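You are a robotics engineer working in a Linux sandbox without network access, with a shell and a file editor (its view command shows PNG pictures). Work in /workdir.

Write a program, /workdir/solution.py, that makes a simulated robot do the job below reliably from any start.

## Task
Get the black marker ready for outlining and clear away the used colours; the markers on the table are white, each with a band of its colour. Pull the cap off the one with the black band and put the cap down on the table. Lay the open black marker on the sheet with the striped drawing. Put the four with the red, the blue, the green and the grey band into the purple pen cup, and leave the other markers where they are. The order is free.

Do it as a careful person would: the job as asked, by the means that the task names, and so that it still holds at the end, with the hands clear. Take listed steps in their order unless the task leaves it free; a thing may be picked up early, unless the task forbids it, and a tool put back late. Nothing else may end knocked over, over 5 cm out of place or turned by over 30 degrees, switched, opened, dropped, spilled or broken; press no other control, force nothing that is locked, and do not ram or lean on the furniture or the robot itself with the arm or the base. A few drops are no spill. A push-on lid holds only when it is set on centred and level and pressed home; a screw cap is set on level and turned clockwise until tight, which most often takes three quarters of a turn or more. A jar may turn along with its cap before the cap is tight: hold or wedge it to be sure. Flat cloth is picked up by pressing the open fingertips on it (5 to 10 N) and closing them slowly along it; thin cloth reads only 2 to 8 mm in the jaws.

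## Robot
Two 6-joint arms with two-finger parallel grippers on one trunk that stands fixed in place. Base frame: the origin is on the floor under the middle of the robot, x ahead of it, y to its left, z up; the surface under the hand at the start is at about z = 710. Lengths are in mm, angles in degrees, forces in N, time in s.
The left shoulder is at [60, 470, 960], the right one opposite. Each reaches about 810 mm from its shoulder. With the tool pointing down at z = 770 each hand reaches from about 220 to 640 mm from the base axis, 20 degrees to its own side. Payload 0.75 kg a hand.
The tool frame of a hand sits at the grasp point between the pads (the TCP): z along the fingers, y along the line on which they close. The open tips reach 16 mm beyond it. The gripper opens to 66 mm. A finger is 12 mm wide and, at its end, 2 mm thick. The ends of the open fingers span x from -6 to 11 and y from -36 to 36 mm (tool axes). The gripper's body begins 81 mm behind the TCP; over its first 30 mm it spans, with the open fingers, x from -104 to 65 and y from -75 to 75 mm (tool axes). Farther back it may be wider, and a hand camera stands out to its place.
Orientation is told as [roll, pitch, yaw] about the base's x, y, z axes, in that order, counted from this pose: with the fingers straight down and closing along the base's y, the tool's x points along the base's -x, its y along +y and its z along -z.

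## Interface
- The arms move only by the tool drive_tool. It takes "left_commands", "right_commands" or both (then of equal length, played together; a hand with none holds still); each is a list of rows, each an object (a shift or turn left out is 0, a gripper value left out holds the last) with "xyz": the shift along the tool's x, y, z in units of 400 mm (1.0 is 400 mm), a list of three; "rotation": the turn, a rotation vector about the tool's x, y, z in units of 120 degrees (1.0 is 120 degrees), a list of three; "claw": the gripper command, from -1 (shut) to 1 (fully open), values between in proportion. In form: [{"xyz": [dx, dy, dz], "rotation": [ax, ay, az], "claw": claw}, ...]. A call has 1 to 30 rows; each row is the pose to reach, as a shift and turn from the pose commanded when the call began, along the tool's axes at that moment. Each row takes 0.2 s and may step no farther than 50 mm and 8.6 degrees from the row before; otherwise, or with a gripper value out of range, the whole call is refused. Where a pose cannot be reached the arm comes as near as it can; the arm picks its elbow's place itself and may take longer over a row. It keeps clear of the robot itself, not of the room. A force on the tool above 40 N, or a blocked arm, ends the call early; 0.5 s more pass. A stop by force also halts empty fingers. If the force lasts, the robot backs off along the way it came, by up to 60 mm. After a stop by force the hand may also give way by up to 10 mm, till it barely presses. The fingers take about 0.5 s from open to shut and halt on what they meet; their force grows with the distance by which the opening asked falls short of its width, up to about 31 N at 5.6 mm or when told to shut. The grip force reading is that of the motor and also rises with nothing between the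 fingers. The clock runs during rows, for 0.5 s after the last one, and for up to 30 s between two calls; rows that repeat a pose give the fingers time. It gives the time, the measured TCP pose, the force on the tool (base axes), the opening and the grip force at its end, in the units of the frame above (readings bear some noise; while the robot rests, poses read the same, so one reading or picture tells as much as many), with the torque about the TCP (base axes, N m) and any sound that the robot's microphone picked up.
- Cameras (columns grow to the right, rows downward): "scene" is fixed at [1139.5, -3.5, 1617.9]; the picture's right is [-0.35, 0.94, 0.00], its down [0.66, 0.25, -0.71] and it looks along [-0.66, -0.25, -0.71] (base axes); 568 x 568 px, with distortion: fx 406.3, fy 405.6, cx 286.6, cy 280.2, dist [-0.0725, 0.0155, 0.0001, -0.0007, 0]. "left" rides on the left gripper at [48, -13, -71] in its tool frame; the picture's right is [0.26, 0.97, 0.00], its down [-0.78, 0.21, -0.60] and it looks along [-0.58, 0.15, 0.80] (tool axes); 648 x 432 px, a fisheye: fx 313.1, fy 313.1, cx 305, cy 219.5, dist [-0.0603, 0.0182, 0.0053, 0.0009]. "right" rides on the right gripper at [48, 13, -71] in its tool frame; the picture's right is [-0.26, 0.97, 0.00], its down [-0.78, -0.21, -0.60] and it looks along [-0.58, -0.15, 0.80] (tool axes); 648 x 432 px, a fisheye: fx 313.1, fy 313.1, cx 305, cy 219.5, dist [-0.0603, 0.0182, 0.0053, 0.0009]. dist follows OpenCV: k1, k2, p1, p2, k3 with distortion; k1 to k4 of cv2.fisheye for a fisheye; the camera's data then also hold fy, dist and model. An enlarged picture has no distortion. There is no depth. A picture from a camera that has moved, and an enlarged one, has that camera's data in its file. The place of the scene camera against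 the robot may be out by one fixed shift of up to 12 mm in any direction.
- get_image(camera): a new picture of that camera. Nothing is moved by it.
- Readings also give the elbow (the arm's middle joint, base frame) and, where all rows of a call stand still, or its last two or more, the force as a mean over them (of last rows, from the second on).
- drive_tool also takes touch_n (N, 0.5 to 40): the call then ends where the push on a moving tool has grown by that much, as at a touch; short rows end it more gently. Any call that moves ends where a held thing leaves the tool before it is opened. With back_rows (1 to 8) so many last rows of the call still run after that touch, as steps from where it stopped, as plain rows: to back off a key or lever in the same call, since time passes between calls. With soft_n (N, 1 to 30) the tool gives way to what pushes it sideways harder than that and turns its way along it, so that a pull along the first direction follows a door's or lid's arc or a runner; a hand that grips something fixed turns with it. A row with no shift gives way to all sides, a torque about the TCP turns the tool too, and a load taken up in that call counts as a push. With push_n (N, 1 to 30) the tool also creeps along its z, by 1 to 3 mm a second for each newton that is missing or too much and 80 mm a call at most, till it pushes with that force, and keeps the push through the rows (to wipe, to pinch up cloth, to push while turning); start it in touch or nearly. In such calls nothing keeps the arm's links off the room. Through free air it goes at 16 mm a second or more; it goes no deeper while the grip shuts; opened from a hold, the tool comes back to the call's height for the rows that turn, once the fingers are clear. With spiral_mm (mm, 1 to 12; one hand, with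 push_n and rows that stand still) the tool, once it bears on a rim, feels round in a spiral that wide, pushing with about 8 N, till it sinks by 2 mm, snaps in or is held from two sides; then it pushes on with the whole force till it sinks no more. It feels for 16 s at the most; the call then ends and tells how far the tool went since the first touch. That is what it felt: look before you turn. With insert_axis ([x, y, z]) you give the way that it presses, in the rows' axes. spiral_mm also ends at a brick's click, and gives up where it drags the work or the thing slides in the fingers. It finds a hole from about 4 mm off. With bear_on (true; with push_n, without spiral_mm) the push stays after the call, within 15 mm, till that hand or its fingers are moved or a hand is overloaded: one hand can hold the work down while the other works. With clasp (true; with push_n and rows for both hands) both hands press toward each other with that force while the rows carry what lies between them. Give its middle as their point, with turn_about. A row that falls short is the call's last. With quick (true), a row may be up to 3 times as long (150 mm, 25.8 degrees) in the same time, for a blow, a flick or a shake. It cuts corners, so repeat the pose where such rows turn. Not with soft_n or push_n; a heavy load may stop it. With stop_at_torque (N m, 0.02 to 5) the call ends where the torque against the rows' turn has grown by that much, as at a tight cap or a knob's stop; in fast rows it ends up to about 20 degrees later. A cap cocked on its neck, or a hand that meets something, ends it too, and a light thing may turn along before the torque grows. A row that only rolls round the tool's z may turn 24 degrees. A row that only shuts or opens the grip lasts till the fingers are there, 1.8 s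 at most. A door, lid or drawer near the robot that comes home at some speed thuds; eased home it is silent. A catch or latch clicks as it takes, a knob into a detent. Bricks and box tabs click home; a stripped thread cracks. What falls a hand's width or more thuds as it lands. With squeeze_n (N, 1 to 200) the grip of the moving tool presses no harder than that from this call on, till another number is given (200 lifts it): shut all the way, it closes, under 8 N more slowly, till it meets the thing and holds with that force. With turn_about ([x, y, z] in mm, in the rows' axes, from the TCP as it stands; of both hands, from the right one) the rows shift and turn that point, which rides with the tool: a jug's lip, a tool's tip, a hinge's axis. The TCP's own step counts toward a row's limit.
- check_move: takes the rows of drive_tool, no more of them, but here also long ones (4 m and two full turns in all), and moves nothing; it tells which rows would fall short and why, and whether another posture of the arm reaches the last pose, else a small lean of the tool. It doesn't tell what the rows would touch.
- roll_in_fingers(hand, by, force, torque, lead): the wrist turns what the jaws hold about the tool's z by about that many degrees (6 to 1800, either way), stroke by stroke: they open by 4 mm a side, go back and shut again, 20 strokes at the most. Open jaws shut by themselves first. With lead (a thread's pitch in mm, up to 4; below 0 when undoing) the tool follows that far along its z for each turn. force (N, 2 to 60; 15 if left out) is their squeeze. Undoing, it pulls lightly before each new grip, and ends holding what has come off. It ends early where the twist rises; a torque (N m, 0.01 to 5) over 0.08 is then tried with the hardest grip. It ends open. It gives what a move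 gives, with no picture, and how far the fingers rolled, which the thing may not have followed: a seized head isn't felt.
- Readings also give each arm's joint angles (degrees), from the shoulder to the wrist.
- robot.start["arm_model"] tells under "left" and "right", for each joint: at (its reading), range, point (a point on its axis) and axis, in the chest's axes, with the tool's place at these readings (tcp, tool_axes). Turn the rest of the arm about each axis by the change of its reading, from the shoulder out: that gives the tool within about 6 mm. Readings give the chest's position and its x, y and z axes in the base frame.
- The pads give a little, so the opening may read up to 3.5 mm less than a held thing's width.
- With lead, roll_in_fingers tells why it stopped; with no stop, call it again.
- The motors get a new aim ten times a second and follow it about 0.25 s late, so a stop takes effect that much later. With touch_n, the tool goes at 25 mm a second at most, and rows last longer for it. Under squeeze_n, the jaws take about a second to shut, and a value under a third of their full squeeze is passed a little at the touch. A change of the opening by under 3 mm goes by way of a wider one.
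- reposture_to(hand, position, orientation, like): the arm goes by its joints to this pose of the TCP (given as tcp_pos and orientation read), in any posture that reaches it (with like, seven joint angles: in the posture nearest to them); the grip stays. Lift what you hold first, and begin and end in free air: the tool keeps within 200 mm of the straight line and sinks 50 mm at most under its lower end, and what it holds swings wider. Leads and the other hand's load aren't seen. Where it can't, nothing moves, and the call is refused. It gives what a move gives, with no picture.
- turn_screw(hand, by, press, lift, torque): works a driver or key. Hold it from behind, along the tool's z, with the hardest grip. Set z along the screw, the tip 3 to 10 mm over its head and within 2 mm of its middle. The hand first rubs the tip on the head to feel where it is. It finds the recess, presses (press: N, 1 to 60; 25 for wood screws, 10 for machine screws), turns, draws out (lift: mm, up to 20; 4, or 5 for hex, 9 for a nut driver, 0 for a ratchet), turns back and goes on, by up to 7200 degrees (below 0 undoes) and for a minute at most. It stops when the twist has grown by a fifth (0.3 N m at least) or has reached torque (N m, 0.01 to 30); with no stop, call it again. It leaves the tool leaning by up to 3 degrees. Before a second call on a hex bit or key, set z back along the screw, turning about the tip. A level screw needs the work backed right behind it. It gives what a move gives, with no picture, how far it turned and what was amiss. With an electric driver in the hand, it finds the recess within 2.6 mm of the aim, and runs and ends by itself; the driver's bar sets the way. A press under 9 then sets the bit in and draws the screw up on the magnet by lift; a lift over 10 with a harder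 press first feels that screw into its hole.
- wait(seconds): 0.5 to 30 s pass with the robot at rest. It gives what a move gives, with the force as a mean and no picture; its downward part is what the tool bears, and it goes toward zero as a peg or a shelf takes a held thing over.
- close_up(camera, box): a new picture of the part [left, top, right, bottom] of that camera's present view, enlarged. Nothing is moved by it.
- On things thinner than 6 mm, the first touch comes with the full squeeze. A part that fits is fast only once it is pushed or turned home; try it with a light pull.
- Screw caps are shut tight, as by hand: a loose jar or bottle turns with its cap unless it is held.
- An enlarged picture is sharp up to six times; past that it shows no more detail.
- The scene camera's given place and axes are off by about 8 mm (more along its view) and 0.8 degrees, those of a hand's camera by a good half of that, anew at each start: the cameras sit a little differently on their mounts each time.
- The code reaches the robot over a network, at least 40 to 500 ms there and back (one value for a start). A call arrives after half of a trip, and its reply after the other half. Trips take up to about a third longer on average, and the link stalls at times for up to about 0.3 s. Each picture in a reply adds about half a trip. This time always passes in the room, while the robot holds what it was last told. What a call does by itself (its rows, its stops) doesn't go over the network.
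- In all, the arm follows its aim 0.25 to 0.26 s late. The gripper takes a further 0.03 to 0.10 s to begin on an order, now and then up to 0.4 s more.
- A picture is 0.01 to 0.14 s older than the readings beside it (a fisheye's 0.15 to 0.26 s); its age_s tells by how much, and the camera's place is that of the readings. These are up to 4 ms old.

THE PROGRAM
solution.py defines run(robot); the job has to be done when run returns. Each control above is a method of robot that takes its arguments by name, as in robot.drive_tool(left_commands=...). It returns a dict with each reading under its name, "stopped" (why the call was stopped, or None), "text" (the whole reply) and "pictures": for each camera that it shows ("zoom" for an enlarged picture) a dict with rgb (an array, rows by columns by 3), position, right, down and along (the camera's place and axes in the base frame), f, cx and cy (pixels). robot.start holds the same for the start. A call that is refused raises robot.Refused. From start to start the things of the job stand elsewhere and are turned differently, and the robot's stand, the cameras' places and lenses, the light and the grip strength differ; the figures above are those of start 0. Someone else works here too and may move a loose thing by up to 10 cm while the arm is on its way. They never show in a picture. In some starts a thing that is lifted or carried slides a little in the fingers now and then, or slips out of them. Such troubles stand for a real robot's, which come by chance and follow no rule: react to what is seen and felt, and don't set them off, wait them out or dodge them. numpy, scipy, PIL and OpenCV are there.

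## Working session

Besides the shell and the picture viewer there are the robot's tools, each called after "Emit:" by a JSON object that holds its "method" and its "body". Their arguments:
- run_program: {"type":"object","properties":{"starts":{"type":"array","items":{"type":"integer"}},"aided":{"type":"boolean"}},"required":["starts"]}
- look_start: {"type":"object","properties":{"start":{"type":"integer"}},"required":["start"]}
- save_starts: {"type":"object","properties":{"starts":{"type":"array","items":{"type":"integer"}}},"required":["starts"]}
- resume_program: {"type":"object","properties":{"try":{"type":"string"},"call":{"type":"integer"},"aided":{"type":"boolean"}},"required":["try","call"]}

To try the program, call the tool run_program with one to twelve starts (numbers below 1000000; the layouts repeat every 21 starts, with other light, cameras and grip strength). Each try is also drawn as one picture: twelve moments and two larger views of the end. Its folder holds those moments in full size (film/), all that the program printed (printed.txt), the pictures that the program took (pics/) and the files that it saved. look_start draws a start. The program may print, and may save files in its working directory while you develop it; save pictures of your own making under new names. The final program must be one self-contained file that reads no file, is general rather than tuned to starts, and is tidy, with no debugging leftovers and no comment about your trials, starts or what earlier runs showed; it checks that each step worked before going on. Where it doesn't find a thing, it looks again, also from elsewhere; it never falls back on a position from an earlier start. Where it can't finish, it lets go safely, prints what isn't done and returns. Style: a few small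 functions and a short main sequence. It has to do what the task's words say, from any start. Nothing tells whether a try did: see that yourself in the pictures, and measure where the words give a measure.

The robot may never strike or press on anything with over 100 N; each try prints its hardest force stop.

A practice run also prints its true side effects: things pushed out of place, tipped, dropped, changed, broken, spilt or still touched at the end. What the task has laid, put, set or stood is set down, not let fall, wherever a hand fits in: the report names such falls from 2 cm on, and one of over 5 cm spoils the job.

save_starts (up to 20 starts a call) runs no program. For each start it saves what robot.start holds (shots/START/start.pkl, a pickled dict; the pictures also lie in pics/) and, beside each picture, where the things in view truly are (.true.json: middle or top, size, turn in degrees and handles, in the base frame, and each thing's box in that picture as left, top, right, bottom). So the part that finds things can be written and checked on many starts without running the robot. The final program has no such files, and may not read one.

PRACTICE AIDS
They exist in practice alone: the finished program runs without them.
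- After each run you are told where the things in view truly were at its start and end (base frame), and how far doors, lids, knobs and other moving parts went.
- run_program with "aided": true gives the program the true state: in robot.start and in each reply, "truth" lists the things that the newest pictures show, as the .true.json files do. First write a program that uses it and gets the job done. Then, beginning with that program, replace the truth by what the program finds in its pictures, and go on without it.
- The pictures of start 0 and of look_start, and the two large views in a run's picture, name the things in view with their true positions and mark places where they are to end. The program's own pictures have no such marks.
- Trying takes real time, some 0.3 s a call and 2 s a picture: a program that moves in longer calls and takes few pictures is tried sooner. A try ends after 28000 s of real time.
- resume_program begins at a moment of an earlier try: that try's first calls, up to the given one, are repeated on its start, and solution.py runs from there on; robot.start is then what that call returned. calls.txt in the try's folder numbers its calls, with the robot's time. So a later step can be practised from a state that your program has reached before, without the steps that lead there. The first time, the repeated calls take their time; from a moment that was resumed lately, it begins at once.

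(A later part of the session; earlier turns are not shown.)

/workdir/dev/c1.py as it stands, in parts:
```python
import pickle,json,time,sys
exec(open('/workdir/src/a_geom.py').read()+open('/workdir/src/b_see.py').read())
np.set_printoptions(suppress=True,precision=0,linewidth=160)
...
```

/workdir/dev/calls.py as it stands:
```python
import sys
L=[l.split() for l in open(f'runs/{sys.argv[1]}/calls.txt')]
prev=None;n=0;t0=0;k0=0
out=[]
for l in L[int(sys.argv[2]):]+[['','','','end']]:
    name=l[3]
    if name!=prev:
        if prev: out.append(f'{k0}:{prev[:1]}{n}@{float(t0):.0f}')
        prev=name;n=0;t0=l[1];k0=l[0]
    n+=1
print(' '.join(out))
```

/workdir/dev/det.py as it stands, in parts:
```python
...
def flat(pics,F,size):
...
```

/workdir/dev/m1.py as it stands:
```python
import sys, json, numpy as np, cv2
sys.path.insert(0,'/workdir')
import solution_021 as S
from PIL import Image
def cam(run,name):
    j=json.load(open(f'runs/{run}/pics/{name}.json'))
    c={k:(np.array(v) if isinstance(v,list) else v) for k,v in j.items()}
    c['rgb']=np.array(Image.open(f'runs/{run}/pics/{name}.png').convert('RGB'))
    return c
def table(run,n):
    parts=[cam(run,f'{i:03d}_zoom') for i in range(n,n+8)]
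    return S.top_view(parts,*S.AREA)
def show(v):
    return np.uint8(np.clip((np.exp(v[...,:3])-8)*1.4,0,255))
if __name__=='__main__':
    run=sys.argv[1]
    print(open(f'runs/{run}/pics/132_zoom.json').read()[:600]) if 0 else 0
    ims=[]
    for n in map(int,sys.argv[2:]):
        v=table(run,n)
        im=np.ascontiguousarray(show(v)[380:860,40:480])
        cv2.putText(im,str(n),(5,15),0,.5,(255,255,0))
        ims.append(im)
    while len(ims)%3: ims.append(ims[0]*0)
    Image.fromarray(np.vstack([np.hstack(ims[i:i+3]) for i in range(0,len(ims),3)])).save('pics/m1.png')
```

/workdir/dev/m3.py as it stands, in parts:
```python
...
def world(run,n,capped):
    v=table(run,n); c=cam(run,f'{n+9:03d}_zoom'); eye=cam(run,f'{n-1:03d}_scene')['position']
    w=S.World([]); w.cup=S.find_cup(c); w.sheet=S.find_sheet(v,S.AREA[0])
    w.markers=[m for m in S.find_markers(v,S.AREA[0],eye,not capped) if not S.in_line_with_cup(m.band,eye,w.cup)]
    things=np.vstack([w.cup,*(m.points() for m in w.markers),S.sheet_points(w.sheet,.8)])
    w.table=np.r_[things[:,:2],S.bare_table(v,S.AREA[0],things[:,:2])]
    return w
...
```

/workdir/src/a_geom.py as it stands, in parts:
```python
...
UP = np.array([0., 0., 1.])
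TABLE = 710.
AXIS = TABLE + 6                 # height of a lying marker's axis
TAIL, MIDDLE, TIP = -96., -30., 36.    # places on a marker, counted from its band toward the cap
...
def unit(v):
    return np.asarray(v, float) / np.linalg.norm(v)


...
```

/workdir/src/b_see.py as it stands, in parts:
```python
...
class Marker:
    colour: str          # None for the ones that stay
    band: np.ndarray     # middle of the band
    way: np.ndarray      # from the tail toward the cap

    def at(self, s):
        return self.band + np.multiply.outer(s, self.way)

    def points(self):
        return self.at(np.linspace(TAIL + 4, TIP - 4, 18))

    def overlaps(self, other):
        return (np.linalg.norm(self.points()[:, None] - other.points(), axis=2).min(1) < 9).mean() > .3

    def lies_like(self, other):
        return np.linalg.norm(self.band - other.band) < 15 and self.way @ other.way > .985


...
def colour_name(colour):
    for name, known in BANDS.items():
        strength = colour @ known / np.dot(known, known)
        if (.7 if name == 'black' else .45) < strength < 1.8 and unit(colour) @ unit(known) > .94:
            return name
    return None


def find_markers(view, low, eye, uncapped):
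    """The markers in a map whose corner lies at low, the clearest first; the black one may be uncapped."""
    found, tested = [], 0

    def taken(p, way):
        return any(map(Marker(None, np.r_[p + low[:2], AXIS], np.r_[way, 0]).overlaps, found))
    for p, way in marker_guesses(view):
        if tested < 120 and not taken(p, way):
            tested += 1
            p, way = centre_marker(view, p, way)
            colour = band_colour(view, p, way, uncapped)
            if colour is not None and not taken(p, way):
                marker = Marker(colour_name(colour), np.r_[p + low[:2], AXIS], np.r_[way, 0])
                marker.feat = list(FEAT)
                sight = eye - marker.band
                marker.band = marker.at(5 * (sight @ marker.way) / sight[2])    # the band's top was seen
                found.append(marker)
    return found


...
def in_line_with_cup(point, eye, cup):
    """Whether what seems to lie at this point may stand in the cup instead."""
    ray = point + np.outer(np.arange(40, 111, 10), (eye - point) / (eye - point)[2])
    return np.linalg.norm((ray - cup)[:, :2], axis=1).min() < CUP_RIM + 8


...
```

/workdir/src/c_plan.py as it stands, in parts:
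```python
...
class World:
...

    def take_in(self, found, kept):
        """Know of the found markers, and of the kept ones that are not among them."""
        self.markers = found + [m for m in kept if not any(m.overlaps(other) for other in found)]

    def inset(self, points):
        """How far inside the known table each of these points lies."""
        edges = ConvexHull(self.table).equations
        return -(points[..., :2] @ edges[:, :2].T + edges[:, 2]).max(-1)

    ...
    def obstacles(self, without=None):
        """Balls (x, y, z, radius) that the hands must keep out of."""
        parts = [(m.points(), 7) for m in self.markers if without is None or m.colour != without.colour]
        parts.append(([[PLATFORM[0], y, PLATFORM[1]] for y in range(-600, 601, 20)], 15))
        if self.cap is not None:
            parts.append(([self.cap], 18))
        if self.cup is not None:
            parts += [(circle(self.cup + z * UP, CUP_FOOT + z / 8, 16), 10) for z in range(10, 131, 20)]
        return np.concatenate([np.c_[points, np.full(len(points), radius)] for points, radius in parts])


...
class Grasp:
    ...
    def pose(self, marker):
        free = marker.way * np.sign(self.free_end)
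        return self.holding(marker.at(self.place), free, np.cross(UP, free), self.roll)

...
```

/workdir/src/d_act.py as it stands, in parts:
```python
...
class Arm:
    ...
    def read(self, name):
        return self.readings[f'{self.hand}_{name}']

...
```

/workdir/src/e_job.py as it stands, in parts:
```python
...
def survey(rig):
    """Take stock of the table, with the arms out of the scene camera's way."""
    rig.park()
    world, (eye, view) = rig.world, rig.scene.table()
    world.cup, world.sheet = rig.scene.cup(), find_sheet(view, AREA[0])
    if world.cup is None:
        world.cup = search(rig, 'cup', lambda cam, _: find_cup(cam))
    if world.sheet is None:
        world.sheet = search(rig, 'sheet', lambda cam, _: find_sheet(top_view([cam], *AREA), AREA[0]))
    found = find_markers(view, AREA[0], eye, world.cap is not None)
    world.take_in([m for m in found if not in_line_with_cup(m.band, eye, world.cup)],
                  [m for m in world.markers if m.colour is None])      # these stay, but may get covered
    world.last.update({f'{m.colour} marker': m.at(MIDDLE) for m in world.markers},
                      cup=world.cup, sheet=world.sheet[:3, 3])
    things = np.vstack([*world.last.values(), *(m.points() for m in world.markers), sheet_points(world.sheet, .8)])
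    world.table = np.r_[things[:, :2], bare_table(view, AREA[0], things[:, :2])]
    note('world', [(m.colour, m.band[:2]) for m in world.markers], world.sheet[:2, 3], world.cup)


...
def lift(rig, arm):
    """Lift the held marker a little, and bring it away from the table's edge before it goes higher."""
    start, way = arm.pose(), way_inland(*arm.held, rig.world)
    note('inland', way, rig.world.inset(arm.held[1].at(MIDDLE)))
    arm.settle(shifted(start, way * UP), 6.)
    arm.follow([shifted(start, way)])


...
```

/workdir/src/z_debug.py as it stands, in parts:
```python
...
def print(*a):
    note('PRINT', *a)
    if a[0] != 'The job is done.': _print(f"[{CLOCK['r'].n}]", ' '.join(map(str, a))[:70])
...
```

Emit:
{"method": "run_program", "body": {"starts": [128,117,135,136,137,138,139,140,141,142,143,144]}}

```text
start 128: the program ran to its end; ended at 985 s after 746 calls; force stops 0; side effects: none; picture: runs/023_start128/film.png
truly, at the start (base frame, mm): black marker middle [567.0, -237.0, 716.0], turned -88.0 degrees; white table top [490.0, -355.0, 710.0], turned -90.0 degrees; striped drawing middle [402.0, -326.0, 711.0], its own corners [[290.0, -183.0, 710.0], [305.0, -479.0, 719.0], [513.0, -467.0, 726.0], [488.0, -181.0, 730.0]], 100% lying open; red marker middle [346.0, -61.0, 716.0], turned -177.0 degrees; pen cup middle [343.0, 47.0, 759.0], turned -77.0 degrees; grey marker middle [568.0, -34.0, 716.0], turned 79.0 degrees; cornflower blue marker middle [590.0, -130.0, 716.0], turned -26.0 degrees; emerald green marker middle [358.0, 184.0, 716.0], turned -44.0 degrees; red marker cap middle [398.0, -45.0, 716.0], turned -154.0 degrees; emerald green marker cap middle [356.0, 238.0, 716.0], turned -22.0 degrees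; mauve marker cap middle [463.0, -154.0, 716.0], turned 87.0 degrees; mauve marker middle [450.0, -101.0, 716.0], turned 86.0 degrees; peach marker cap middle [486.0, -142.0, 716.0], turned 103.0 degrees; peach marker middle [475.0, -89.0, 716.0], turned 101.0 degrees; rose pink marker cap middle [503.0, -161.0, 716.0], turned 101.0 degrees; rose pink marker middle [492.0, -107.0, 716.0], turned 103.0 degrees
truly, at the end (base frame, mm): black marker middle [411.0, -320.0, 716.0], turned -41.0 degrees; white table top [490.0, -355.0, 710.0], turned -90.0 degrees; striped drawing middle [402.0, -326.0, 711.0], its own corners [[290.0, -183.0, 710.0], [305.0, -479.0, 719.0], [513.0, -467.0, 726.0], [488.0, -181.0, 730.0]], 100% lying open; red marker middle [349.0, 55.0, 774.0], turned -112.0 degrees; pen cup middle [344.0, 47.0, 759.0], turned -77.0 degrees; grey marker middle [366.0, 52.0, 775.0], turned 66.0 degrees; cornflower blue marker middle [479.0, -86.0, 727.0], turned -137.0 degrees; emerald green marker middle [339.0, 46.0, 775.0], turned -167.0 degrees; emerald green marker cap middle [360.0, 45.0, 826.0], turned -167.0 degrees; grey marker cap middle [384.0, 53.0, 827.0], turned 66.0 degrees
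truly, parts that move: table drawer slides from 0 (shut) to 300 (open) mm: 0 at the start, 0 to 0 on the way, 0 at the end
the right fingers did not come down on the table
the marker slipped out of the right hand
the blue marker lies out of reach
the marker slipped out of the right hand
the blue marker lies out of reach
Not done: put the blue marker into the cup

start 117: the program ran to its end; ended at 992 s after 673 calls; force stops 0; side effects: none; picture: runs/023_start117/film.png
truly, at the start (base frame, mm): black marker middle [517.0, -187.0, 716.0], turned -88.0 degrees; white table top [440.0, -305.0, 710.0], turned -90.0 degrees; striped drawing middle [352.0, -277.0, 711.0], its own corners [[240.0, -134.0, 710.0], [255.0, -429.0, 719.0], [463.0, -417.0, 726.0], [438.0, -131.0, 730.0]], 100% lying open; red marker middle [296.0, -11.0, 716.0], turned -177.0 degrees; pen cup middle [448.0, 149.0, 759.0], turned -70.0 degrees; grey marker middle [518.0, 16.0, 716.0], turned 79.0 degrees; cornflower blue marker middle [540.0, -80.0, 716.0], turned -26.0 degrees; emerald green marker middle [308.0, 234.0, 716.0], turned -44.0 degrees; red marker cap middle [348.0, 5.0, 716.0], turned -154.0 degrees; peach marker middle [425.0, -39.0, 716.0], turned 101.0 degrees; mauve marker middle [400.0, -51.0, 716.0], turned 86.0 degrees; emerald green marker cap middle [306.0, 288.0, 716.0], turned -22.0 degrees; rose pink marker middle [442.0, -57.0, 716.0], turned 103.0 degrees; peach marker cap middle [436.0, -92.0, 716.0], turned 103.0 degrees; cornflower blue marker cap middle [488.0, -62.0, 716.0], turned -16.0 degrees; mauve marker cap middle [413.0, -105.0, 716.0], turned 87.0 degrees
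truly, at the end (base frame, mm): black marker middle [358.0, -276.0, 716.0], turned -176.0 degrees; white table top [440.0, -305.0, 710.0], turned -90.0 degrees; striped drawing middle [352.0, -277.0, 711.0], its own corners [[240.0, -134.0, 710.0], [255.0, -429.0, 719.0], [463.0, -417.0, 726.0], [438.0, -131.0, 730.0]], 100% lying open; red marker middle [455.0, 161.0, 771.0], turned -177.0 degrees; pen cup middle [448.0, 149.0, 759.0], turned -70.0 degrees; grey marker middle [464.0, 134.0, 774.0], turned 69.0 degrees; cornflower blue marker middle [464.0, 149.0, 773.0], turned -176.0 degrees; emerald green marker middle [450.0, 148.0, 773.0], turned 178.0 degrees; black marker cap middle [302.0, 166.0, 716.0], turned -87.0 degrees; emerald green marker cap middle [475.0, 149.0, 822.0], turned 178.0 degrees; red marker cap middle [483.0, 163.0, 818.0], turned -177.0 degrees; grey marker cap middle [486.0, 139.0, 824.0], turned 69.0 degrees; cornflower blue marker cap middle [488.0, 151.0, 822.0], turned -176.0 degrees
truly, parts that move: table drawer slides from 0 (shut) to 300 (open) mm: 0 at the start, 0 to 0 on the way, 0 at the end
The job is done.

start 135: the program ran to its end; ended at 963 s after 725 calls; force stops 0; side effects: none; picture: runs/023_start135/film.png
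truly, at the start (base frame, mm): black marker middle [517.0, -187.0, 716.0], turned -88.0 degrees; white table top [440.0, -305.0, 710.0], turned -90.0 degrees; striped drawing middle [352.0, -277.0, 711.0], its own corners [[240.0, -134.0, 710.0], [255.0, -429.0, 719.0], [463.0, -417.0, 726.0], [438.0, -131.0, 730.0]], 100% lying open; red marker middle [296.0, -11.0, 716.0], turned -177.0 degrees; pen cup middle [398.0, 94.0, 759.0], turned 73.0 degrees; grey marker middle [518.0, 16.0, 716.0], turned 79.0 degrees; cornflower blue marker middle [540.0, -80.0, 716.0], turned -26.0 degrees; emerald green marker middle [308.0, 234.0, 716.0], turned -44.0 degrees; red marker cap middle [348.0, 5.0, 716.0], turned -154.0 degrees; mauve marker middle [400.0, -51.0, 716.0], turned 86.0 degrees; peach marker middle [425.0, -39.0, 716.0], turned 101.0 degrees; emerald green marker cap middle [306.0, 288.0, 716.0], turned -22.0 degrees; rose pink marker middle [442.0, -57.0, 716.0], turned 103.0 degrees; mauve marker cap middle [413.0, -105.0, 716.0], turned 87.0 degrees; peach marker cap middle [436.0, -92.0, 716.0], turned 103.0 degrees; rose pink marker cap middle [453.0, -111.0, 716.0], turned 101.0 degrees
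truly, at the end (base frame, mm): black marker middle [356.0, -269.0, 716.0], turned -119.0 degrees; white table top [440.0, -305.0, 710.0], turned -90.0 degrees; striped drawing middle [352.0, -277.0, 711.0], its own corners [[240.0, -134.0, 710.0], [255.0, -429.0, 719.0], [463.0, -417.0, 726.0], [438.0, -131.0, 730.0]], 100% lying open; red marker middle [410.0, 95.0, 777.0], turned 162.0 degrees; pen cup middle [401.0, 94.0, 759.0], turned 74.0 degrees; grey marker middle [403.0, 113.0, 772.0], turned -37.0 degrees; cornflower blue marker middle [419.0, 88.0, 773.0], turned -135.0 degrees; emerald green marker middle [396.0, 93.0, 775.0], turned -174.0 degrees; emerald green marker cap middle [416.0, 94.0, 826.0], turned -174.0 degrees; grey marker cap middle [427.0, 122.0, 820.0], turned -37.0 degrees; black marker cap middle [307.0, 188.0, 716.0], turned 158.0 degrees; cornflower blue marker cap middle [436.0, 107.0, 821.0], turned -135.0 degrees
truly, parts that move: table drawer slides from 0 (shut) to 300 (open) mm: 0 at the start, 0 to 0 on the way, 0 at the end
The job is done.

start 136: the program ran to its end; ended at 1247 s after 730 calls; force stops 0; side effects: none; picture: runs/023_start136/film.png
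truly, at the start (base frame, mm): black marker middle [517.0, -187.0, 716.0], turned -88.0 degrees; white table top [440.0, -305.0, 710.0], turned -90.0 degrees; striped drawing middle [352.0, -277.0, 711.0], its own corners [[240.0, -134.0, 710.0], [255.0, -429.0, 719.0], [463.0, -417.0, 726.0], [438.0, -131.0, 730.0]], 100% lying open; red marker middle [296.0, -11.0, 716.0], turned -177.0 degrees; pen cup middle [430.0, 98.0, 759.0], turned 120.0 degrees; grey marker middle [518.0, 16.0, 716.0], turned 79.0 degrees; cornflower blue marker middle [540.0, -80.0, 716.0], turned -26.0 degrees; emerald green marker middle [308.0, 234.0, 716.0], turned -44.0 degrees; red marker cap middle [348.0, 5.0, 716.0], turned -154.0 degrees; mauve marker cap middle [413.0, -105.0, 716.0], turned 87.0 degrees; mauve marker middle [400.0, -51.0, 716.0], turned 86.0 degrees; peach marker cap middle [436.0, -92.0, 716.0], turned 103.0 degrees; rose pink marker cap middle [453.0, -111.0, 716.0], turned 101.0 degrees; peach marker middle [425.0, -39.0, 716.0], turned 101.0 degrees; rose pink marker middle [442.0, -57.0, 716.0], turned 103.0 degrees; cornflower blue marker cap middle [488.0, -62.0, 716.0], turned -16.0 degrees
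truly, at the end (base frame, mm): black marker middle [356.0, -271.0, 716.0], turned -4.0 degrees; white table top [440.0, -305.0, 710.0], turned -90.0 degrees; striped drawing middle [352.0, -277.0, 711.0], its own corners [[240.0, -134.0, 710.0], [255.0, -429.0, 719.0], [463.0, -417.0, 726.0], [438.0, -131.0, 730.0]], 100% lying open; red marker middle [443.0, 99.0, 775.0], turned -121.0 degrees; pen cup middle [430.0, 98.0, 759.0], turned 120.0 degrees; grey marker middle [447.0, 87.0, 772.0], turned -30.0 degrees; cornflower blue marker middle [432.0, 116.0, 772.0], turned -148.0 degrees; emerald green marker middle [429.0, 97.0, 774.0], turned 175.0 degrees; black marker cap middle [305.0, 161.0, 716.0], turned -63.0 degrees; cornflower blue marker cap middle [458.0, 124.0, 820.0], turned -148.0 degrees; emerald green marker cap middle [453.0, 97.0, 823.0], turned 175.0 degrees; grey marker cap middle [469.0, 101.0, 821.0], turned -30.0 degrees
truly, parts that move: table drawer slides from 0 (shut) to 300 (open) mm: 0 at the start, 0 to 0 on the way, 0 at the end
The job is done.

start 137: the program ran to its end; ended at 935 s after 685 calls; force stops 0; side effects: none; picture: runs/023_start137/film.png
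truly, at the start (base frame, mm): black marker middle [517.0, -187.0, 716.0], turned -88.0 degrees; white table top [440.0, -305.0, 710.0], turned -90.0 degrees; striped drawing middle [352.0, -276.0, 711.0], its own corners [[240.0, -133.0, 710.0], [255.0, -429.0, 719.0], [463.0, -417.0, 726.0], [438.0, -131.0, 730.0]], 100% lying open; red marker middle [296.0, -11.0, 716.0], turned -177.0 degrees; pen cup middle [406.0, 127.0, 759.0], turned -119.0 degrees; grey marker middle [518.0, 16.0, 716.0], turned 79.0 degrees; cornflower blue marker middle [540.0, -80.0, 716.0], turned -26.0 degrees; emerald green marker middle [308.0, 234.0, 716.0], turned -44.0 degrees; red marker cap middle [348.0, 5.0, 716.0], turned -154.0 degrees; mauve marker middle [400.0, -51.0, 716.0], turned 86.0 degrees; peach marker middle [425.0, -39.0, 716.0], turned 101.0 degrees; rose pink marker middle [442.0, -57.0, 716.0], turned 103.0 degrees; emerald green marker cap middle [306.0, 288.0, 716.0], turned -22.0 degrees; peach marker cap middle [436.0, -92.0, 716.0], turned 103.0 degrees; mauve marker cap middle [413.0, -104.0, 716.0], turned 87.0 degrees; cornflower blue marker cap middle [488.0, -62.0, 716.0], turned -16.0 degrees
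truly, at the end (base frame, mm): black marker middle [357.0, -273.0, 716.0], turned -165.0 degrees; white table top [440.0, -305.0, 710.0], turned -90.0 degrees; striped drawing middle [352.0, -276.0, 711.0], its own corners [[240.0, -133.0, 710.0], [255.0, -429.0, 719.0], [463.0, -417.0, 726.0], [438.0, -131.0, 730.0]], 100% lying open; red marker middle [413.0, 111.0, 773.0], turned -153.0 degrees; pen cup middle [406.0, 127.0, 759.0], turned -119.0 degrees; grey marker middle [413.0, 138.0, 772.0], turned 26.0 degrees; cornflower blue marker middle [426.0, 134.0, 776.0], turned -138.0 degrees; emerald green marker middle [405.0, 124.0, 774.0], turned -174.0 degrees; grey marker cap middle [426.0, 161.0, 820.0], turned 26.0 degrees; black marker cap middle [297.0, 219.0, 716.0], turned -100.0 degrees; emerald green marker cap middle [427.0, 123.0, 824.0], turned -174.0 degrees; cornflower blue marker cap middle [440.0, 147.0, 827.0], turned -138.0 degrees; red marker cap middle [439.0, 109.0, 820.0], turned -153.0 degrees
truly, parts that move: table drawer slides from 0 (shut) to 300 (open) mm: 0 at the start, 0 to 0 on the way, 0 at the end
The job is done.

start 138: the program ran to its end; ended at 1096 s after 665 calls; force stops 0; side effects: none; picture: runs/023_start138/film.png
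truly, at the start (base frame, mm): black marker middle [517.0, -187.0, 716.0], turned -88.0 degrees; white table top [440.0, -305.0, 710.0], turned -90.0 degrees; striped drawing middle [352.0, -277.0, 711.0], its own corners [[240.0, -134.0, 710.0], [255.0, -429.0, 719.0], [463.0, -417.0, 726.0], [438.0, -131.0, 730.0]], 100% lying open; red marker middle [296.0, -11.0, 716.0], turned -177.0 degrees; pen cup middle [448.0, 149.0, 759.0], turned -70.0 degrees; grey marker middle [518.0, 16.0, 716.0], turned 79.0 degrees; cornflower blue marker middle [540.0, -80.0, 716.0], turned -26.0 degrees; emerald green marker middle [308.0, 234.0, 716.0], turned -44.0 degrees; emerald green marker cap middle [306.0, 288.0, 716.0], turned -22.0 degrees; red marker cap middle [348.0, 5.0, 716.0], turned -154.0 degrees; mauve marker cap middle [413.0, -105.0, 716.0], turned 87.0 degrees; mauve marker middle [400.0, -51.0, 716.0], turned 86.0 degrees; peach marker cap middle [436.0, -92.0, 716.0], turned 103.0 degrees; rose pink marker cap middle [453.0, -111.0, 716.0], turned 101.0 degrees; peach marker middle [425.0, -39.0, 716.0], turned 101.0 degrees; rose pink marker middle [442.0, -57.0, 716.0], turned 103.0 degrees
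truly, at the end (base frame, mm): black marker middle [353.0, -271.0, 716.0], turned -3.0 degrees; white table top [440.0, -305.0, 710.0], turned -90.0 degrees; striped drawing middle [352.0, -277.0, 711.0], its own corners [[240.0, -134.0, 710.0], [255.0, -429.0, 719.0], [463.0, -417.0, 726.0], [438.0, -131.0, 730.0]], 100% lying open; red marker middle [452.0, 141.0, 774.0], turned -176.0 degrees; pen cup middle [441.0, 153.0, 759.0], turned -77.0 degrees; grey marker middle [434.0, 178.0, 775.0], turned 25.0 degrees; cornflower blue marker middle [453.0, 161.0, 771.0], turned 154.0 degrees; emerald green marker middle [441.0, 153.0, 774.0], turned 154.0 degrees; grey marker cap middle [449.0, 192.0, 825.0], turned 25.0 degrees; black marker cap middle [282.0, 138.0, 716.0], turned -81.0 degrees; emerald green marker cap middle [466.0, 154.0, 822.0], turned 154.0 degrees; red marker cap middle [475.0, 135.0, 823.0], turned -176.0 degrees; cornflower blue marker cap middle [478.0, 149.0, 818.0], turned 154.0 degrees
truly, parts that move: table drawer slides from 0 (shut) to 300 (open) mm: 0 at the start, 0 to 0 on the way, 0 at the end
The job is done.

start 139: the program ran to its end; ended at 1084 s after 733 calls; force stops 0; side effects: none; picture: runs/023_start139/film.png
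truly, at the start (base frame, mm): black marker middle [517.0, -187.0, 716.0], turned -88.0 degrees; white table top [440.0, -305.0, 710.0], turned -90.0 degrees; striped drawing middle [352.0, -276.0, 711.0], its own corners [[240.0, -133.0, 710.0], [255.0, -429.0, 719.0], [463.0, -417.0, 726.0], [438.0, -131.0, 730.0]], 100% lying open; red marker middle [296.0, -11.0, 716.0], turned -177.0 degrees; pen cup middle [407.0, 116.0, 759.0], turned 178.0 degrees; grey marker middle [518.0, 16.0, 716.0], turned 79.0 degrees; cornflower blue marker middle [540.0, -80.0, 716.0], turned -26.0 degrees; emerald green marker middle [308.0, 234.0, 716.0], turned -44.0 degrees; red marker cap middle [348.0, 5.0, 716.0], turned -154.0 degrees; mauve marker middle [400.0, -51.0, 716.0], turned 86.0 degrees; peach marker middle [425.0, -39.0, 716.0], turned 101.0 degrees; rose pink marker middle [442.0, -57.0, 716.0], turned 103.0 degrees; emerald green marker cap middle [306.0, 288.0, 716.0], turned -22.0 degrees; peach marker cap middle [436.0, -92.0, 716.0], turned 103.0 degrees; mauve marker cap middle [413.0, -104.0, 716.0], turned 87.0 degrees; cornflower blue marker cap middle [488.0, -62.0, 716.0], turned -16.0 degrees
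truly, at the end (base frame, mm): black marker middle [356.0, -274.0, 716.0], turned -4.0 degrees; white table top [440.0, -305.0, 710.0], turned -90.0 degrees; striped drawing middle [352.0, -276.0, 711.0], its own corners [[240.0, -133.0, 710.0], [255.0, -429.0, 719.0], [463.0, -417.0, 726.0], [438.0, -131.0, 730.0]], 100% lying open; red marker middle [415.0, 111.0, 777.0], turned -148.0 degrees; pen cup middle [408.0, 116.0, 759.0], turned 178.0 degrees; grey marker middle [425.0, 105.0, 772.0], turned 89.0 degrees; cornflower blue marker middle [413.0, 130.0, 771.0], turned -165.0 degrees; emerald green marker middle [402.0, 112.0, 776.0], turned 174.0 degrees; black marker cap middle [274.0, 192.0, 716.0], turned -79.0 degrees; emerald green marker cap middle [421.0, 111.0, 827.0], turned 174.0 degrees; cornflower blue marker cap middle [441.0, 134.0, 818.0], turned -165.0 degrees; grey marker cap middle [447.0, 119.0, 821.0], turned 89.0 degrees
truly, parts that move: table drawer slides from 0 (shut) to 300 (open) mm: 0 at the start, 0 to 0 on the way, 0 at the end
The job is done.

start 140: the program ran to its end; ended at 936 s after 674 calls; force stops 0; side effects: none; picture: runs/023_start140/film.png
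truly, at the start (base frame, mm): black marker middle [517.0, -237.0, 716.0], turned -88.0 degrees; white table top [440.0, -355.0, 710.0], turned -90.0 degrees; striped drawing middle [352.0, -327.0, 711.0], its own corners [[240.0, -184.0, 710.0], [255.0, -479.0, 719.0], [463.0, -467.0, 726.0], [438.0, -181.0, 730.0]], 100% lying open; red marker middle [296.0, -61.0, 716.0], turned -177.0 degrees; pen cup middle [388.0, 80.0, 759.0], turned 120.0 degrees; grey marker middle [518.0, -34.0, 716.0], turned 79.0 degrees; cornflower blue marker middle [540.0, -130.0, 716.0], turned -26.0 degrees; emerald green marker middle [308.0, 184.0, 716.0], turned -44.0 degrees; red marker cap middle [348.0, -45.0, 716.0], turned -154.0 degrees; peach marker middle [425.0, -89.0, 716.0], turned 101.0 degrees; mauve marker middle [400.0, -101.0, 716.0], turned 86.0 degrees; rose pink marker middle [442.0, -107.0, 716.0], turned 103.0 degrees; emerald green marker cap middle [306.0, 238.0, 716.0], turned -22.0 degrees; peach marker cap middle [436.0, -142.0, 716.0], turned 103.0 degrees; cornflower blue marker cap middle [488.0, -112.0, 716.0], turned -16.0 degrees; mauve marker cap middle [413.0, -155.0, 716.0], turned 87.0 degrees
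truly, at the end (base frame, mm): black marker middle [355.0, -318.0, 716.0], turned -11.0 degrees; white table top [440.0, -355.0, 710.0], turned -90.0 degrees; striped drawing middle [352.0, -327.0, 711.0], its own corners [[240.0, -184.0, 710.0], [255.0, -479.0, 719.0], [463.0, -467.0, 726.0], [438.0, -181.0, 730.0]], 100% lying open; red marker middle [400.0, 74.0, 775.0], turned 171.0 degrees; pen cup middle [393.0, 80.0, 759.0], turned 121.0 degrees; grey marker middle [413.0, 72.0, 775.0], turned -11.0 degrees; cornflower blue marker middle [412.0, 87.0, 776.0], turned -158.0 degrees; emerald green marker middle [389.0, 83.0, 776.0], turned 168.0 degrees; emerald green marker cap middle [407.0, 81.0, 827.0], turned 168.0 degrees; black marker cap middle [301.0, 190.0, 716.0], turned -35.0 degrees; red marker cap middle [420.0, 83.0, 824.0], turned 171.0 degrees; cornflower blue marker cap middle [430.0, 95.0, 827.0], turned -158.0 degrees; grey marker cap middle [432.0, 79.0, 825.0], turned -11.0 degrees
truly, parts that move: table drawer slides from 0 (shut) to 300 (open) mm: 0 at the start, 0 to 0 on the way, 0 at the end
The job is done.

start 141: the program ran to its end; ended at 904 s after 701 calls; force stops 0; side effects: none; picture: runs/023_start141/film.png
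truly, at the start (base frame, mm): black marker middle [517.0, -187.0, 716.0], turned -88.0 degrees; white table top [440.0, -305.0, 710.0], turned -90.0 degrees; striped drawing middle [352.0, -277.0, 711.0], its own corners [[240.0, -134.0, 710.0], [255.0, -429.0, 719.0], [463.0, -417.0, 726.0], [438.0, -131.0, 730.0]], 100% lying open; red marker middle [296.0, -11.0, 716.0], turned -177.0 degrees; pen cup middle [445.0, 173.0, 759.0], turned 136.0 degrees; grey marker middle [518.0, 16.0, 716.0], turned 79.0 degrees; cornflower blue marker middle [540.0, -80.0, 716.0], turned -26.0 degrees; emerald green marker middle [308.0, 234.0, 716.0], turned -44.0 degrees; red marker cap middle [348.0, 5.0, 716.0], turned -154.0 degrees; emerald green marker cap middle [306.0, 288.0, 716.0], turned -22.0 degrees; peach marker middle [425.0, -39.0, 716.0], turned 101.0 degrees; mauve marker middle [400.0, -51.0, 716.0], turned 86.0 degrees; rose pink marker middle [442.0, -57.0, 716.0], turned 103.0 degrees; mauve marker cap middle [413.0, -105.0, 716.0], turned 87.0 degrees; rose pink marker cap middle [453.0, -111.0, 716.0], turned 101.0 degrees; peach marker cap middle [436.0, -92.0, 716.0], turned 103.0 degrees
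truly, at the end (base frame, mm): black marker middle [356.0, -267.0, 716.0], turned -28.0 degrees; white table top [440.0, -305.0, 710.0], turned -90.0 degrees; striped drawing middle [352.0, -277.0, 711.0], its own corners [[240.0, -134.0, 710.0], [255.0, -429.0, 719.0], [463.0, -417.0, 726.0], [438.0, -131.0, 730.0]], 100% lying open; red marker middle [459.0, 186.0, 775.0], turned 165.0 degrees; pen cup middle [445.0, 174.0, 759.0], turned 136.0 degrees; grey marker middle [443.0, 193.0, 772.0], turned 0.0 degrees; cornflower blue marker middle [467.0, 170.0, 777.0], turned -136.0 degrees; emerald green marker middle [449.0, 174.0, 772.0], turned 177.0 degrees; grey marker cap middle [465.0, 208.0, 820.0], turned 0.0 degrees; red marker cap middle [478.0, 196.0, 825.0], turned 165.0 degrees; emerald green marker cap middle [475.0, 180.0, 819.0], turned 177.0 degrees; cornflower blue marker cap middle [483.0, 164.0, 828.0], turned -136.0 degrees; black marker cap middle [307.0, 67.0, 716.0], turned -81.0 degrees
truly, parts that move: table drawer slides from 0 (shut) to 300 (open) mm: 0 at the start, 0 to 0 on the way, 0 at the end
the marker slipped out of the left hand
The job is done.

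start 142: the program ran to its end; ended at 863 s after 646 calls; force stops 0; side effects: none; picture: runs/023_start142/film.png
truly, at the start (base frame, mm): black marker middle [517.0, -187.0, 716.0], turned -88.0 degrees; white table top [440.0, -305.0, 710.0], turned -90.0 degrees; striped drawing middle [352.0, -277.0, 711.0], its own corners [[240.0, -134.0, 710.0], [255.0, -429.0, 719.0], [463.0, -417.0, 726.0], [438.0, -131.0, 730.0]], 100% lying open; red marker middle [296.0, -11.0, 716.0], turned -177.0 degrees; pen cup middle [278.0, 83.0, 759.0], turned -21.0 degrees; grey marker middle [518.0, 16.0, 716.0], turned 79.0 degrees; cornflower blue marker middle [540.0, -80.0, 716.0], turned -26.0 degrees; emerald green marker middle [308.0, 234.0, 716.0], turned -44.0 degrees; red marker cap middle [348.0, 5.0, 716.0], turned -154.0 degrees; mauve marker middle [400.0, -51.0, 716.0], turned 86.0 degrees; mauve marker cap middle [413.0, -105.0, 716.0], turned 87.0 degrees; peach marker cap middle [436.0, -92.0, 716.0], turned 103.0 degrees; peach marker middle [425.0, -39.0, 716.0], turned 101.0 degrees; rose pink marker middle [442.0, -57.0, 716.0], turned 103.0 degrees; rose pink marker cap middle [453.0, -111.0, 716.0], turned 101.0 degrees; emerald green marker cap middle [306.0, 288.0, 716.0], turned -22.0 degrees
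truly, at the end (base frame, mm): black marker middle [357.0, -276.0, 716.0], turned -167.0 degrees; white table top [440.0, -305.0, 710.0], turned -90.0 degrees; striped drawing middle [352.0, -277.0, 711.0], its own corners [[240.0, -134.0, 710.0], [255.0, -429.0, 719.0], [463.0, -417.0, 726.0], [438.0, -131.0, 730.0]], 100% lying open; red marker middle [257.0, 81.0, 778.0], turned -87.0 degrees; pen cup middle [280.0, 84.0, 759.0], turned -19.0 degrees; grey marker middle [290.0, 78.0, 773.0], turned 53.0 degrees; cornflower blue marker middle [291.0, 99.0, 772.0], turned -66.0 degrees; emerald green marker middle [280.0, 87.0, 777.0], turned 102.0 degrees; cornflower blue marker cap middle [278.0, 122.0, 820.0], turned -66.0 degrees; emerald green marker cap middle [280.0, 72.0, 829.0], turned 102.0 degrees; grey marker cap middle [261.0, 83.0, 728.0], turned 53.0 degrees; red marker cap middle [271.0, 62.0, 729.0], turned -87.0 degrees
truly, parts that move: table drawer slides from 0 (shut) to 300 (open) mm: 0 at the start, 0 to 0 on the way, 0 at the end
The job is done.

start 143: the program ran to its end; ended at 1035 s after 662 calls; force stops 0; side effects: none; picture: runs/023_start143/film.png
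truly, at the start (base frame, mm): black marker middle [517.0, -237.0, 716.0], turned -88.0 degrees; white table top [440.0, -355.0, 710.0], turned -90.0 degrees; striped drawing middle [352.0, -327.0, 711.0], its own corners [[240.0, -184.0, 710.0], [255.0, -479.0, 719.0], [463.0, -467.0, 726.0], [438.0, -181.0, 730.0]], 100% lying open; red marker middle [296.0, -61.0, 716.0], turned -177.0 degrees; pen cup middle [416.0, 118.0, 759.0], turned -54.0 degrees; grey marker middle [518.0, -34.0, 716.0], turned 79.0 degrees; cornflower blue marker middle [540.0, -130.0, 716.0], turned -26.0 degrees; emerald green marker middle [308.0, 184.0, 716.0], turned -44.0 degrees; emerald green marker cap middle [306.0, 238.0, 716.0], turned -22.0 degrees; red marker cap middle [348.0, -45.0, 716.0], turned -154.0 degrees; peach marker middle [425.0, -89.0, 716.0], turned 101.0 degrees; mauve marker middle [400.0, -101.0, 716.0], turned 86.0 degrees; mauve marker cap middle [413.0, -155.0, 716.0], turned 87.0 degrees; rose pink marker middle [442.0, -107.0, 716.0], turned 103.0 degrees; peach marker cap middle [436.0, -142.0, 716.0], turned 103.0 degrees; rose pink marker cap middle [453.0, -161.0, 716.0], turned 101.0 degrees
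truly, at the end (base frame, mm): black marker middle [359.0, -318.0, 716.0], turned -178.0 degrees; white table top [440.0, -355.0, 710.0], turned -90.0 degrees; striped drawing middle [352.0, -327.0, 711.0], its own corners [[240.0, -184.0, 710.0], [255.0, -479.0, 719.0], [463.0, -467.0, 726.0], [438.0, -181.0, 730.0]], 100% lying open; red marker middle [426.0, 118.0, 770.0], turned -153.0 degrees; pen cup middle [417.0, 118.0, 759.0], turned -54.0 degrees; grey marker middle [433.0, 108.0, 772.0], turned 70.0 degrees; cornflower blue marker middle [419.0, 137.0, 773.0], turned -150.0 degrees; emerald green marker middle [416.0, 124.0, 774.0], turned 159.0 degrees; emerald green marker cap middle [439.0, 129.0, 823.0], turned 159.0 degrees; cornflower blue marker cap middle [444.0, 144.0, 821.0], turned -150.0 degrees; red marker cap middle [451.0, 133.0, 816.0], turned -153.0 degrees; grey marker cap middle [456.0, 122.0, 820.0], turned 70.0 degrees
truly, parts that move: table drawer slides from 0 (shut) to 300 (open) mm: 0 at the start, 0 to 0 on the way, 0 at the end
The job is done.

start 144: the program ran to its end; ended at 1039 s after 752 calls; force stops 0; side effects: none; picture: runs/023_start144/film.png
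truly, at the start (base frame, mm): black marker middle [517.0, -187.0, 716.0], turned -88.0 degrees; white table top [440.0, -305.0, 710.0], turned -90.0 degrees; striped drawing middle [352.0, -277.0, 711.0], its own corners [[240.0, -134.0, 710.0], [255.0, -429.0, 719.0], [463.0, -417.0, 726.0], [438.0, -131.0, 730.0]], 100% lying open; red marker middle [296.0, -11.0, 716.0], turned -177.0 degrees; pen cup middle [432.0, 113.0, 759.0], turned -152.0 degrees; grey marker middle [518.0, 16.0, 716.0], turned 79.0 degrees; cornflower blue marker middle [540.0, -80.0, 716.0], turned -26.0 degrees; emerald green marker middle [308.0, 234.0, 716.0], turned -44.0 degrees; red marker cap middle [348.0, 5.0, 716.0], turned -154.0 degrees; emerald green marker cap middle [306.0, 288.0, 716.0], turned -22.0 degrees; peach marker middle [425.0, -39.0, 716.0], turned 101.0 degrees; mauve marker middle [400.0, -51.0, 716.0], turned 86.0 degrees; rose pink marker middle [442.0, -57.0, 716.0], turned 103.0 degrees; mauve marker cap middle [413.0, -105.0, 716.0], turned 87.0 degrees; peach marker cap middle [436.0, -92.0, 716.0], turned 103.0 degrees; cornflower blue marker cap middle [488.0, -62.0, 716.0], turned -16.0 degrees
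truly, at the end (base frame, mm): black marker middle [361.0, -265.0, 715.0], turned 179.0 degrees; white table top [440.0, -305.0, 710.0], turned -90.0 degrees; striped drawing middle [352.0, -277.0, 711.0], its own corners [[240.0, -134.0, 710.0], [255.0, -429.0, 719.0], [463.0, -417.0, 726.0], [438.0, -131.0, 730.0]], 100% lying open; red marker middle [440.0, 108.0, 774.0], turned -156.0 degrees; pen cup middle [433.0, 113.0, 759.0], turned -151.0 degrees; grey marker middle [449.0, 100.0, 773.0], turned 81.0 degrees; cornflower blue marker middle [438.0, 128.0, 772.0], turned -173.0 degrees; emerald green marker middle [429.0, 113.0, 775.0], turned 173.0 degrees; black marker cap middle [307.0, 169.0, 716.0], turned -84.0 degrees; emerald green marker cap middle [449.0, 115.0, 826.0], turned 173.0 degrees; red marker cap middle [461.0, 119.0, 823.0], turned -156.0 degrees; cornflower blue marker cap middle [465.0, 131.0, 818.0], turned -173.0 degrees; grey marker cap middle [471.0, 112.0, 821.0], turned 81.0 degrees
truly, parts that move: table drawer slides from 0 (shut) to 300 (open) mm: 0 at the start, 0 to 0 on the way, 0 at the end
the marker slipped out of the right hand
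The job is done.
```

```bash
cd /workdir; cat > dev/groups.py <<'E'
import glob,os,re,sys
def groups(run):
    ns=sorted(int(re.match(r'\d+',os.path.basename(f)).group()) for f in glob.glob(f'runs/{run}/pics/*_zoom.png'))
    s=set(ns)
    return [n for n in ns if all(n+i in s for i in range(8)) and n-1 not in s and n+9 in s and n+10 not in s]
if __name__=='__main__': print(*groups(sys.argv[1]))
E
G=$(python3 dev/groups.py 023_start128); echo $G; python3 dev/calls.py 023_start128 105 | sed -E 's/@[0-9]+//g' | cut -c1-900; python3 dev/m1.py 023_start128 $(echo $G | cut -d' ' -f1-3)
```

```text
133 178 232 243 306 401 412 492 503 583 594 664 765 776
106:c3 109:g1 110:c8 118:g1 119:c1 120:d5 125:w1 126:g1 127:d4 131:g1 132:c1 133:d18 151:g1 152:c8 160:g1 161:c1 162:d5 167:w1 168:g1 169:d4 173:g1 174:c1 175:d26 201:g1 202:c8 210:g1 211:c1 212:g1 213:c8 221:g1 222:c1 223:d6 229:w1 230:g1 231:d3 234:g1 235:c1 236:d36 272:g1 273:c8 281:g1 282:c1 283:d6 289:w1 290:g1 291:d3 294:g1 295:c1 296:d31 327:g1 328:c1 329:d35 364:g1 365:c8 373:g1 374:c1 375:g1 376:c8 384:g1 385:c1 386:d5 391:w1 392:g1 393:d4 397:g1 398:c1 399:d23 422:g1 423:c1 424:d30 454:g1 455:c8 463:g1 464:c1 465:g1 466:c8 474:g1 475:c1 476:d4 480:w1 481:g1 482:d4 486:g1 487:c1 488:d21 509:g1 510:c1 511:d34 545:g1 546:c8 554:g1 555:c1 556:g1 557:c8 565:g1 566:c1 567:d5 572:w1 573:g1 574:d3 577:g1 578:c1 579:d22 601:g1 602:c1 603:d22 625:g1 626:c8 634:g1 635:c1 636:d5 641:w1 642:g1 643:d8 651:w1 652:g1 653:d4 657:g1 658:c1 659:d21 680:g1 681:c1 682:d30 712:g1 713:c1 714:d11 725:
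```

View /workdir/pics/m1.png

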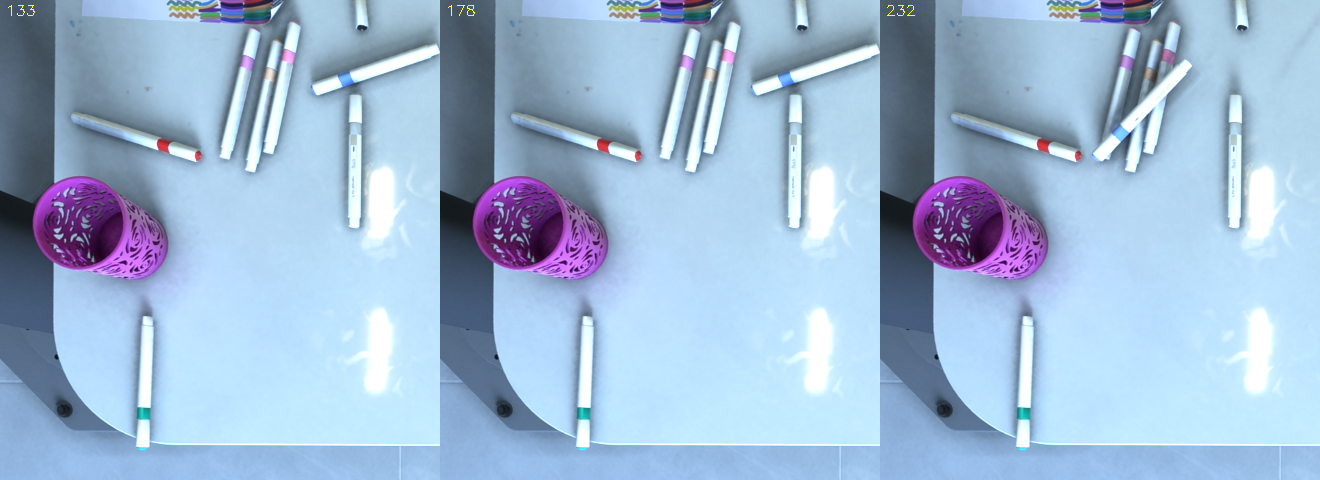

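```bash
cd /workdir; cp -r src src_bak_023; cat runs/01[6-9]_*/notes.txt 2>/dev/null | grep " tips " | awk '{print $4}' | python3 -c "
import sys,numpy as np
a=np.array([float(x) for x in sys.stdin]); print(len(a),np.percentile(a,[0,5,25,50,75,95,100]).round(1))"
python3 - <<'E'
def rep(a,b):
    global s
    assert s.count(a)==1,(s.count(a),a)
    s=s.replace(a,b)
p='src/b_see.py'; s=open(p).read()
rep('''    way: np.ndarray      # from the tail toward the cap
''','''    way: np.ndarray      # from the tail toward the cap
    eye: np.ndarray      # where it was seen from
''')
rep('''    def overlaps(self, other):''','''    def lift(self, s=MIDDLE):
        """How far it is off the table at this place."""
        return self.at(s)[2] - AXIS

    def overlaps(self, other):''')
rep('''    def taken(p, way):
        return any(map(Marker(None, np.r_[p + low[:2], AXIS], np.r_[way, 0]).overlaps, found))
''','''    def flat(p, way, name=None):
        return Marker(name, np.r_[p + low[:2], AXIS], np.r_[way, 0], eye)

    def taken(p, way):
        return any(map(flat(p, way).overlaps, found))
''')
rep("marker = Marker(colour_name(colour), np.r_[p + low[:2], AXIS], np.r_[way, 0])","marker = flat(p, way, colour_name(colour))")
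open(p,'w').write(s)

p='src/c_plan.py'; s=open(p).read()
rep(s[s.index('    def take_in('):s.index('    def inset(')],'''    def take_in(self, found):
        """Know of these markers; an earlier one that is not among them may be covered, and is still in the way."""
        colours = {m.colour for m in found if m.colour}
        self.markers = found + [replace(m, colour=None) for m in self.markers
                                if m.colour not in colours and not any(map(m.overlaps, found))]

    def others(self, marker):
        return [m for m in self.markers if marker is None or m.colour != marker.colour]

    def resting(self, marker):
        """The marker in space: where it seems to cross others it lies on them, and so nearer to the eye."""
        places, needed = np.linspace(TAIL, TIP, 45), np.zeros(45)
        for other in self.others(marker):
            needed[KDTree(other.points()).query(marker.at(places))[0] < 5.5] = THICKNESS
        middle, slope = min(((needed - slope * (places - MIDDLE)).max(), slope) for slope in np.arange(-20, 21) / 100)
        band, tail = (marker.at(s) + (middle + slope * (s - MIDDLE)) * sight / sight[2]
                      for s in (0, TAIL) for sight in [marker.eye - marker.at(s)])
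        return replace(marker, band=band, way=unit(band - tail))

''')
rep("parts = [(m.points(), 7) for m in self.markers if without is None or m.colour != without.colour]","parts = [(m.points(), 7) for m in self.others(without)]")
rep("free, np.cross(UP, free), self.roll)","free, unit(np.cross(UP, free)), self.roll)")
open(p,'w').write(s)

p='src/a_geom.py'; s=open(p).read()
rep("AXIS = TABLE + 6                 # height of a lying marker's axis","THICKNESS = 12.                  # of a marker\nAXIS = TABLE + THICKNESS / 2     # height of a lying marker's axis")
open(p,'w').write(s)

p='src/e_job.py'; s=open(p).read()
rep('''    world.take_in([m for m in found if not in_line_with_cup(m.band, eye, world.cup)],
                  [m for m in world.markers if m.colour is None])      # these stay, but may get covered
''','''    world.take_in([m for m in found if not in_line_with_cup(m.band, eye, world.cup)])
''')
open(p,'w').write(s)
E
sed -n 36,125p src/e_job.py
```

```text
141 [-2.4 -0.4  1.2  2.1  3.1  6.8  7.9]
def survey(rig):
    """Take stock of the table, with the arms out of the scene camera's way."""
    rig.park()
    world, (eye, view) = rig.world, rig.scene.table()
    world.cup, world.sheet = rig.scene.cup(), find_sheet(view, AREA[0])
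    if world.cup is None:
        world.cup = search(rig, 'cup', lambda cam, _: find_cup(cam))
    if world.sheet is None:
        world.sheet = search(rig, 'sheet', lambda cam, _: find_sheet(top_view([cam], *AREA), AREA[0]))
    found = find_markers(view, AREA[0], eye, world.cap is not None)
    world.take_in([m for m in found if not in_line_with_cup(m.band, eye, world.cup)])
    world.last.update({f'{m.colour} marker': m.at(MIDDLE) for m in world.markers},
                      cup=world.cup, sheet=world.sheet[:3, 3])
    things = np.vstack([*world.last.values(), *(m.points() for m in world.markers), sheet_points(world.sheet, .8)])
    world.table = np.r_[things[:, :2], bare_table(view, AREA[0], things[:, :2])]
    note('world', [(m.colour, m.band[:2]) for m in world.markers], world.sheet[:2, 3], world.cup)


def locate(rig, colour):
    """The marker of this colour, from the last survey or else from a search."""
    if not of_colour(colour, rig.world.markers):
        found = search(rig, f'{colour} marker', lambda cam, place: of_colour(colour, markers_in(cam, place, rig.world)))
        rig.world.take_in([found], rig.world.markers)
    return of_colour(colour, rig.world.markers)


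def sight(rig, grasp, marker):
    """The marker as this hand sees it from near by, or else as the scene camera sees it once more."""
    arm = rig.arms[grasp.hand]
    arm.jaws(66)
    for T in look_poses(grasp, marker, rig.world)[:3]:
        arm.travel(T)
        seen = markers_in(arm.picture(), marker.at(MIDDLE), rig.world)
        note('sight', marker.colour, grasp, [(m.colour, m.band - marker.band, np.degrees(np.cross(marker.way, m.way)[2])) for m in seen if m.colour == marker.colour or m.lies_like(marker)])
        if found := of_colour(marker.colour, [m for m in seen if m.lies_like(marker)]):
            return found
    survey(rig)
    found = of_colour(marker.colour, rig.world.markers)
    if marker.colour in rig.world.put or not found or not found.lies_like(marker):
        raise Trouble(f'the {marker.colour} marker is not where it was')
    return found


# ---------------------------------------------------------------- handling

def tips_height(arm):
    return apply(arm.pose(), hand_points(arm.read('finger_gap')))[:, 2].min() - TABLE


def come_down(rig, grasp, marker, height=-12, step=2.5):
    """Bring the hand down at the marker's place till it rests on the table or is at this height."""
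    arm, T = rig.arms[grasp.hand], grasp.pose(marker)
    arm.travel(shifted(T, 65 * UP), rig.world.cup)
    cup = rig.scene.cup()
    if cup is not None and np.linalg.norm(cup - rig.world.cup) > 20:
        raise Trouble('the cup was moved')
    arm.settle(shifted(T, 35 * UP), 3.)
    arm.lower(shifted(T, 18 * UP), shifted(T, height * UP), step)
    note('tips', tips_height(arm))
    rig.world.last[f'{marker.colour} marker'] = marker.at(MIDDLE)


def take(rig, grasp, marker):
    """Set the open fingers on the table round the marker and shut them."""
    arm = rig.arms[grasp.hand]
    arm.jaws(grasp.opening)
    come_down(rig, grasp, marker)
    if not -12 < tips_height(arm) < 7:
        raise Trouble(f'the {arm.hand} fingers did not come down on the table')
    if grasp.roll:           # the lower finger leaves the table as it closes in
        arm.jaws(18)
        arm.lower(arm.pose(), shifted(grasp.pose(marker), -12 * UP), 2.5)
    if rig.world.on_sheet(apply(arm.pose(), [[0, -20, 16], [0, 20, 16]]), 10).any():
        arm.ease_off(1.5)    # fingers that shut on the paper would pinch it up
    arm.jaws(0)
    note('grip', arm.read('finger_gap'), arm.read('grip_force'), arm.pose()[:3, 3] - grasp.pose(marker)[:3, 3])
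    if not arm.holds():
        raise Trouble(f'the {arm.hand} hand did not get the {marker.colour} marker')
    arm.held = grasp, marker


def lift(rig, arm):
    """Lift the held marker a little, and bring it away from the table's edge before it goes higher."""
    start, way = arm.pose(), way_inland(*arm.held, rig.world)
    note('inland', way, rig.world.inset(arm.held[1].at(MIDDLE)))
    arm.settle(shifted(start, way * UP), 6.)
    arm.follow([shifted(start, way)])


def pick(rig, grasp, marker):
```

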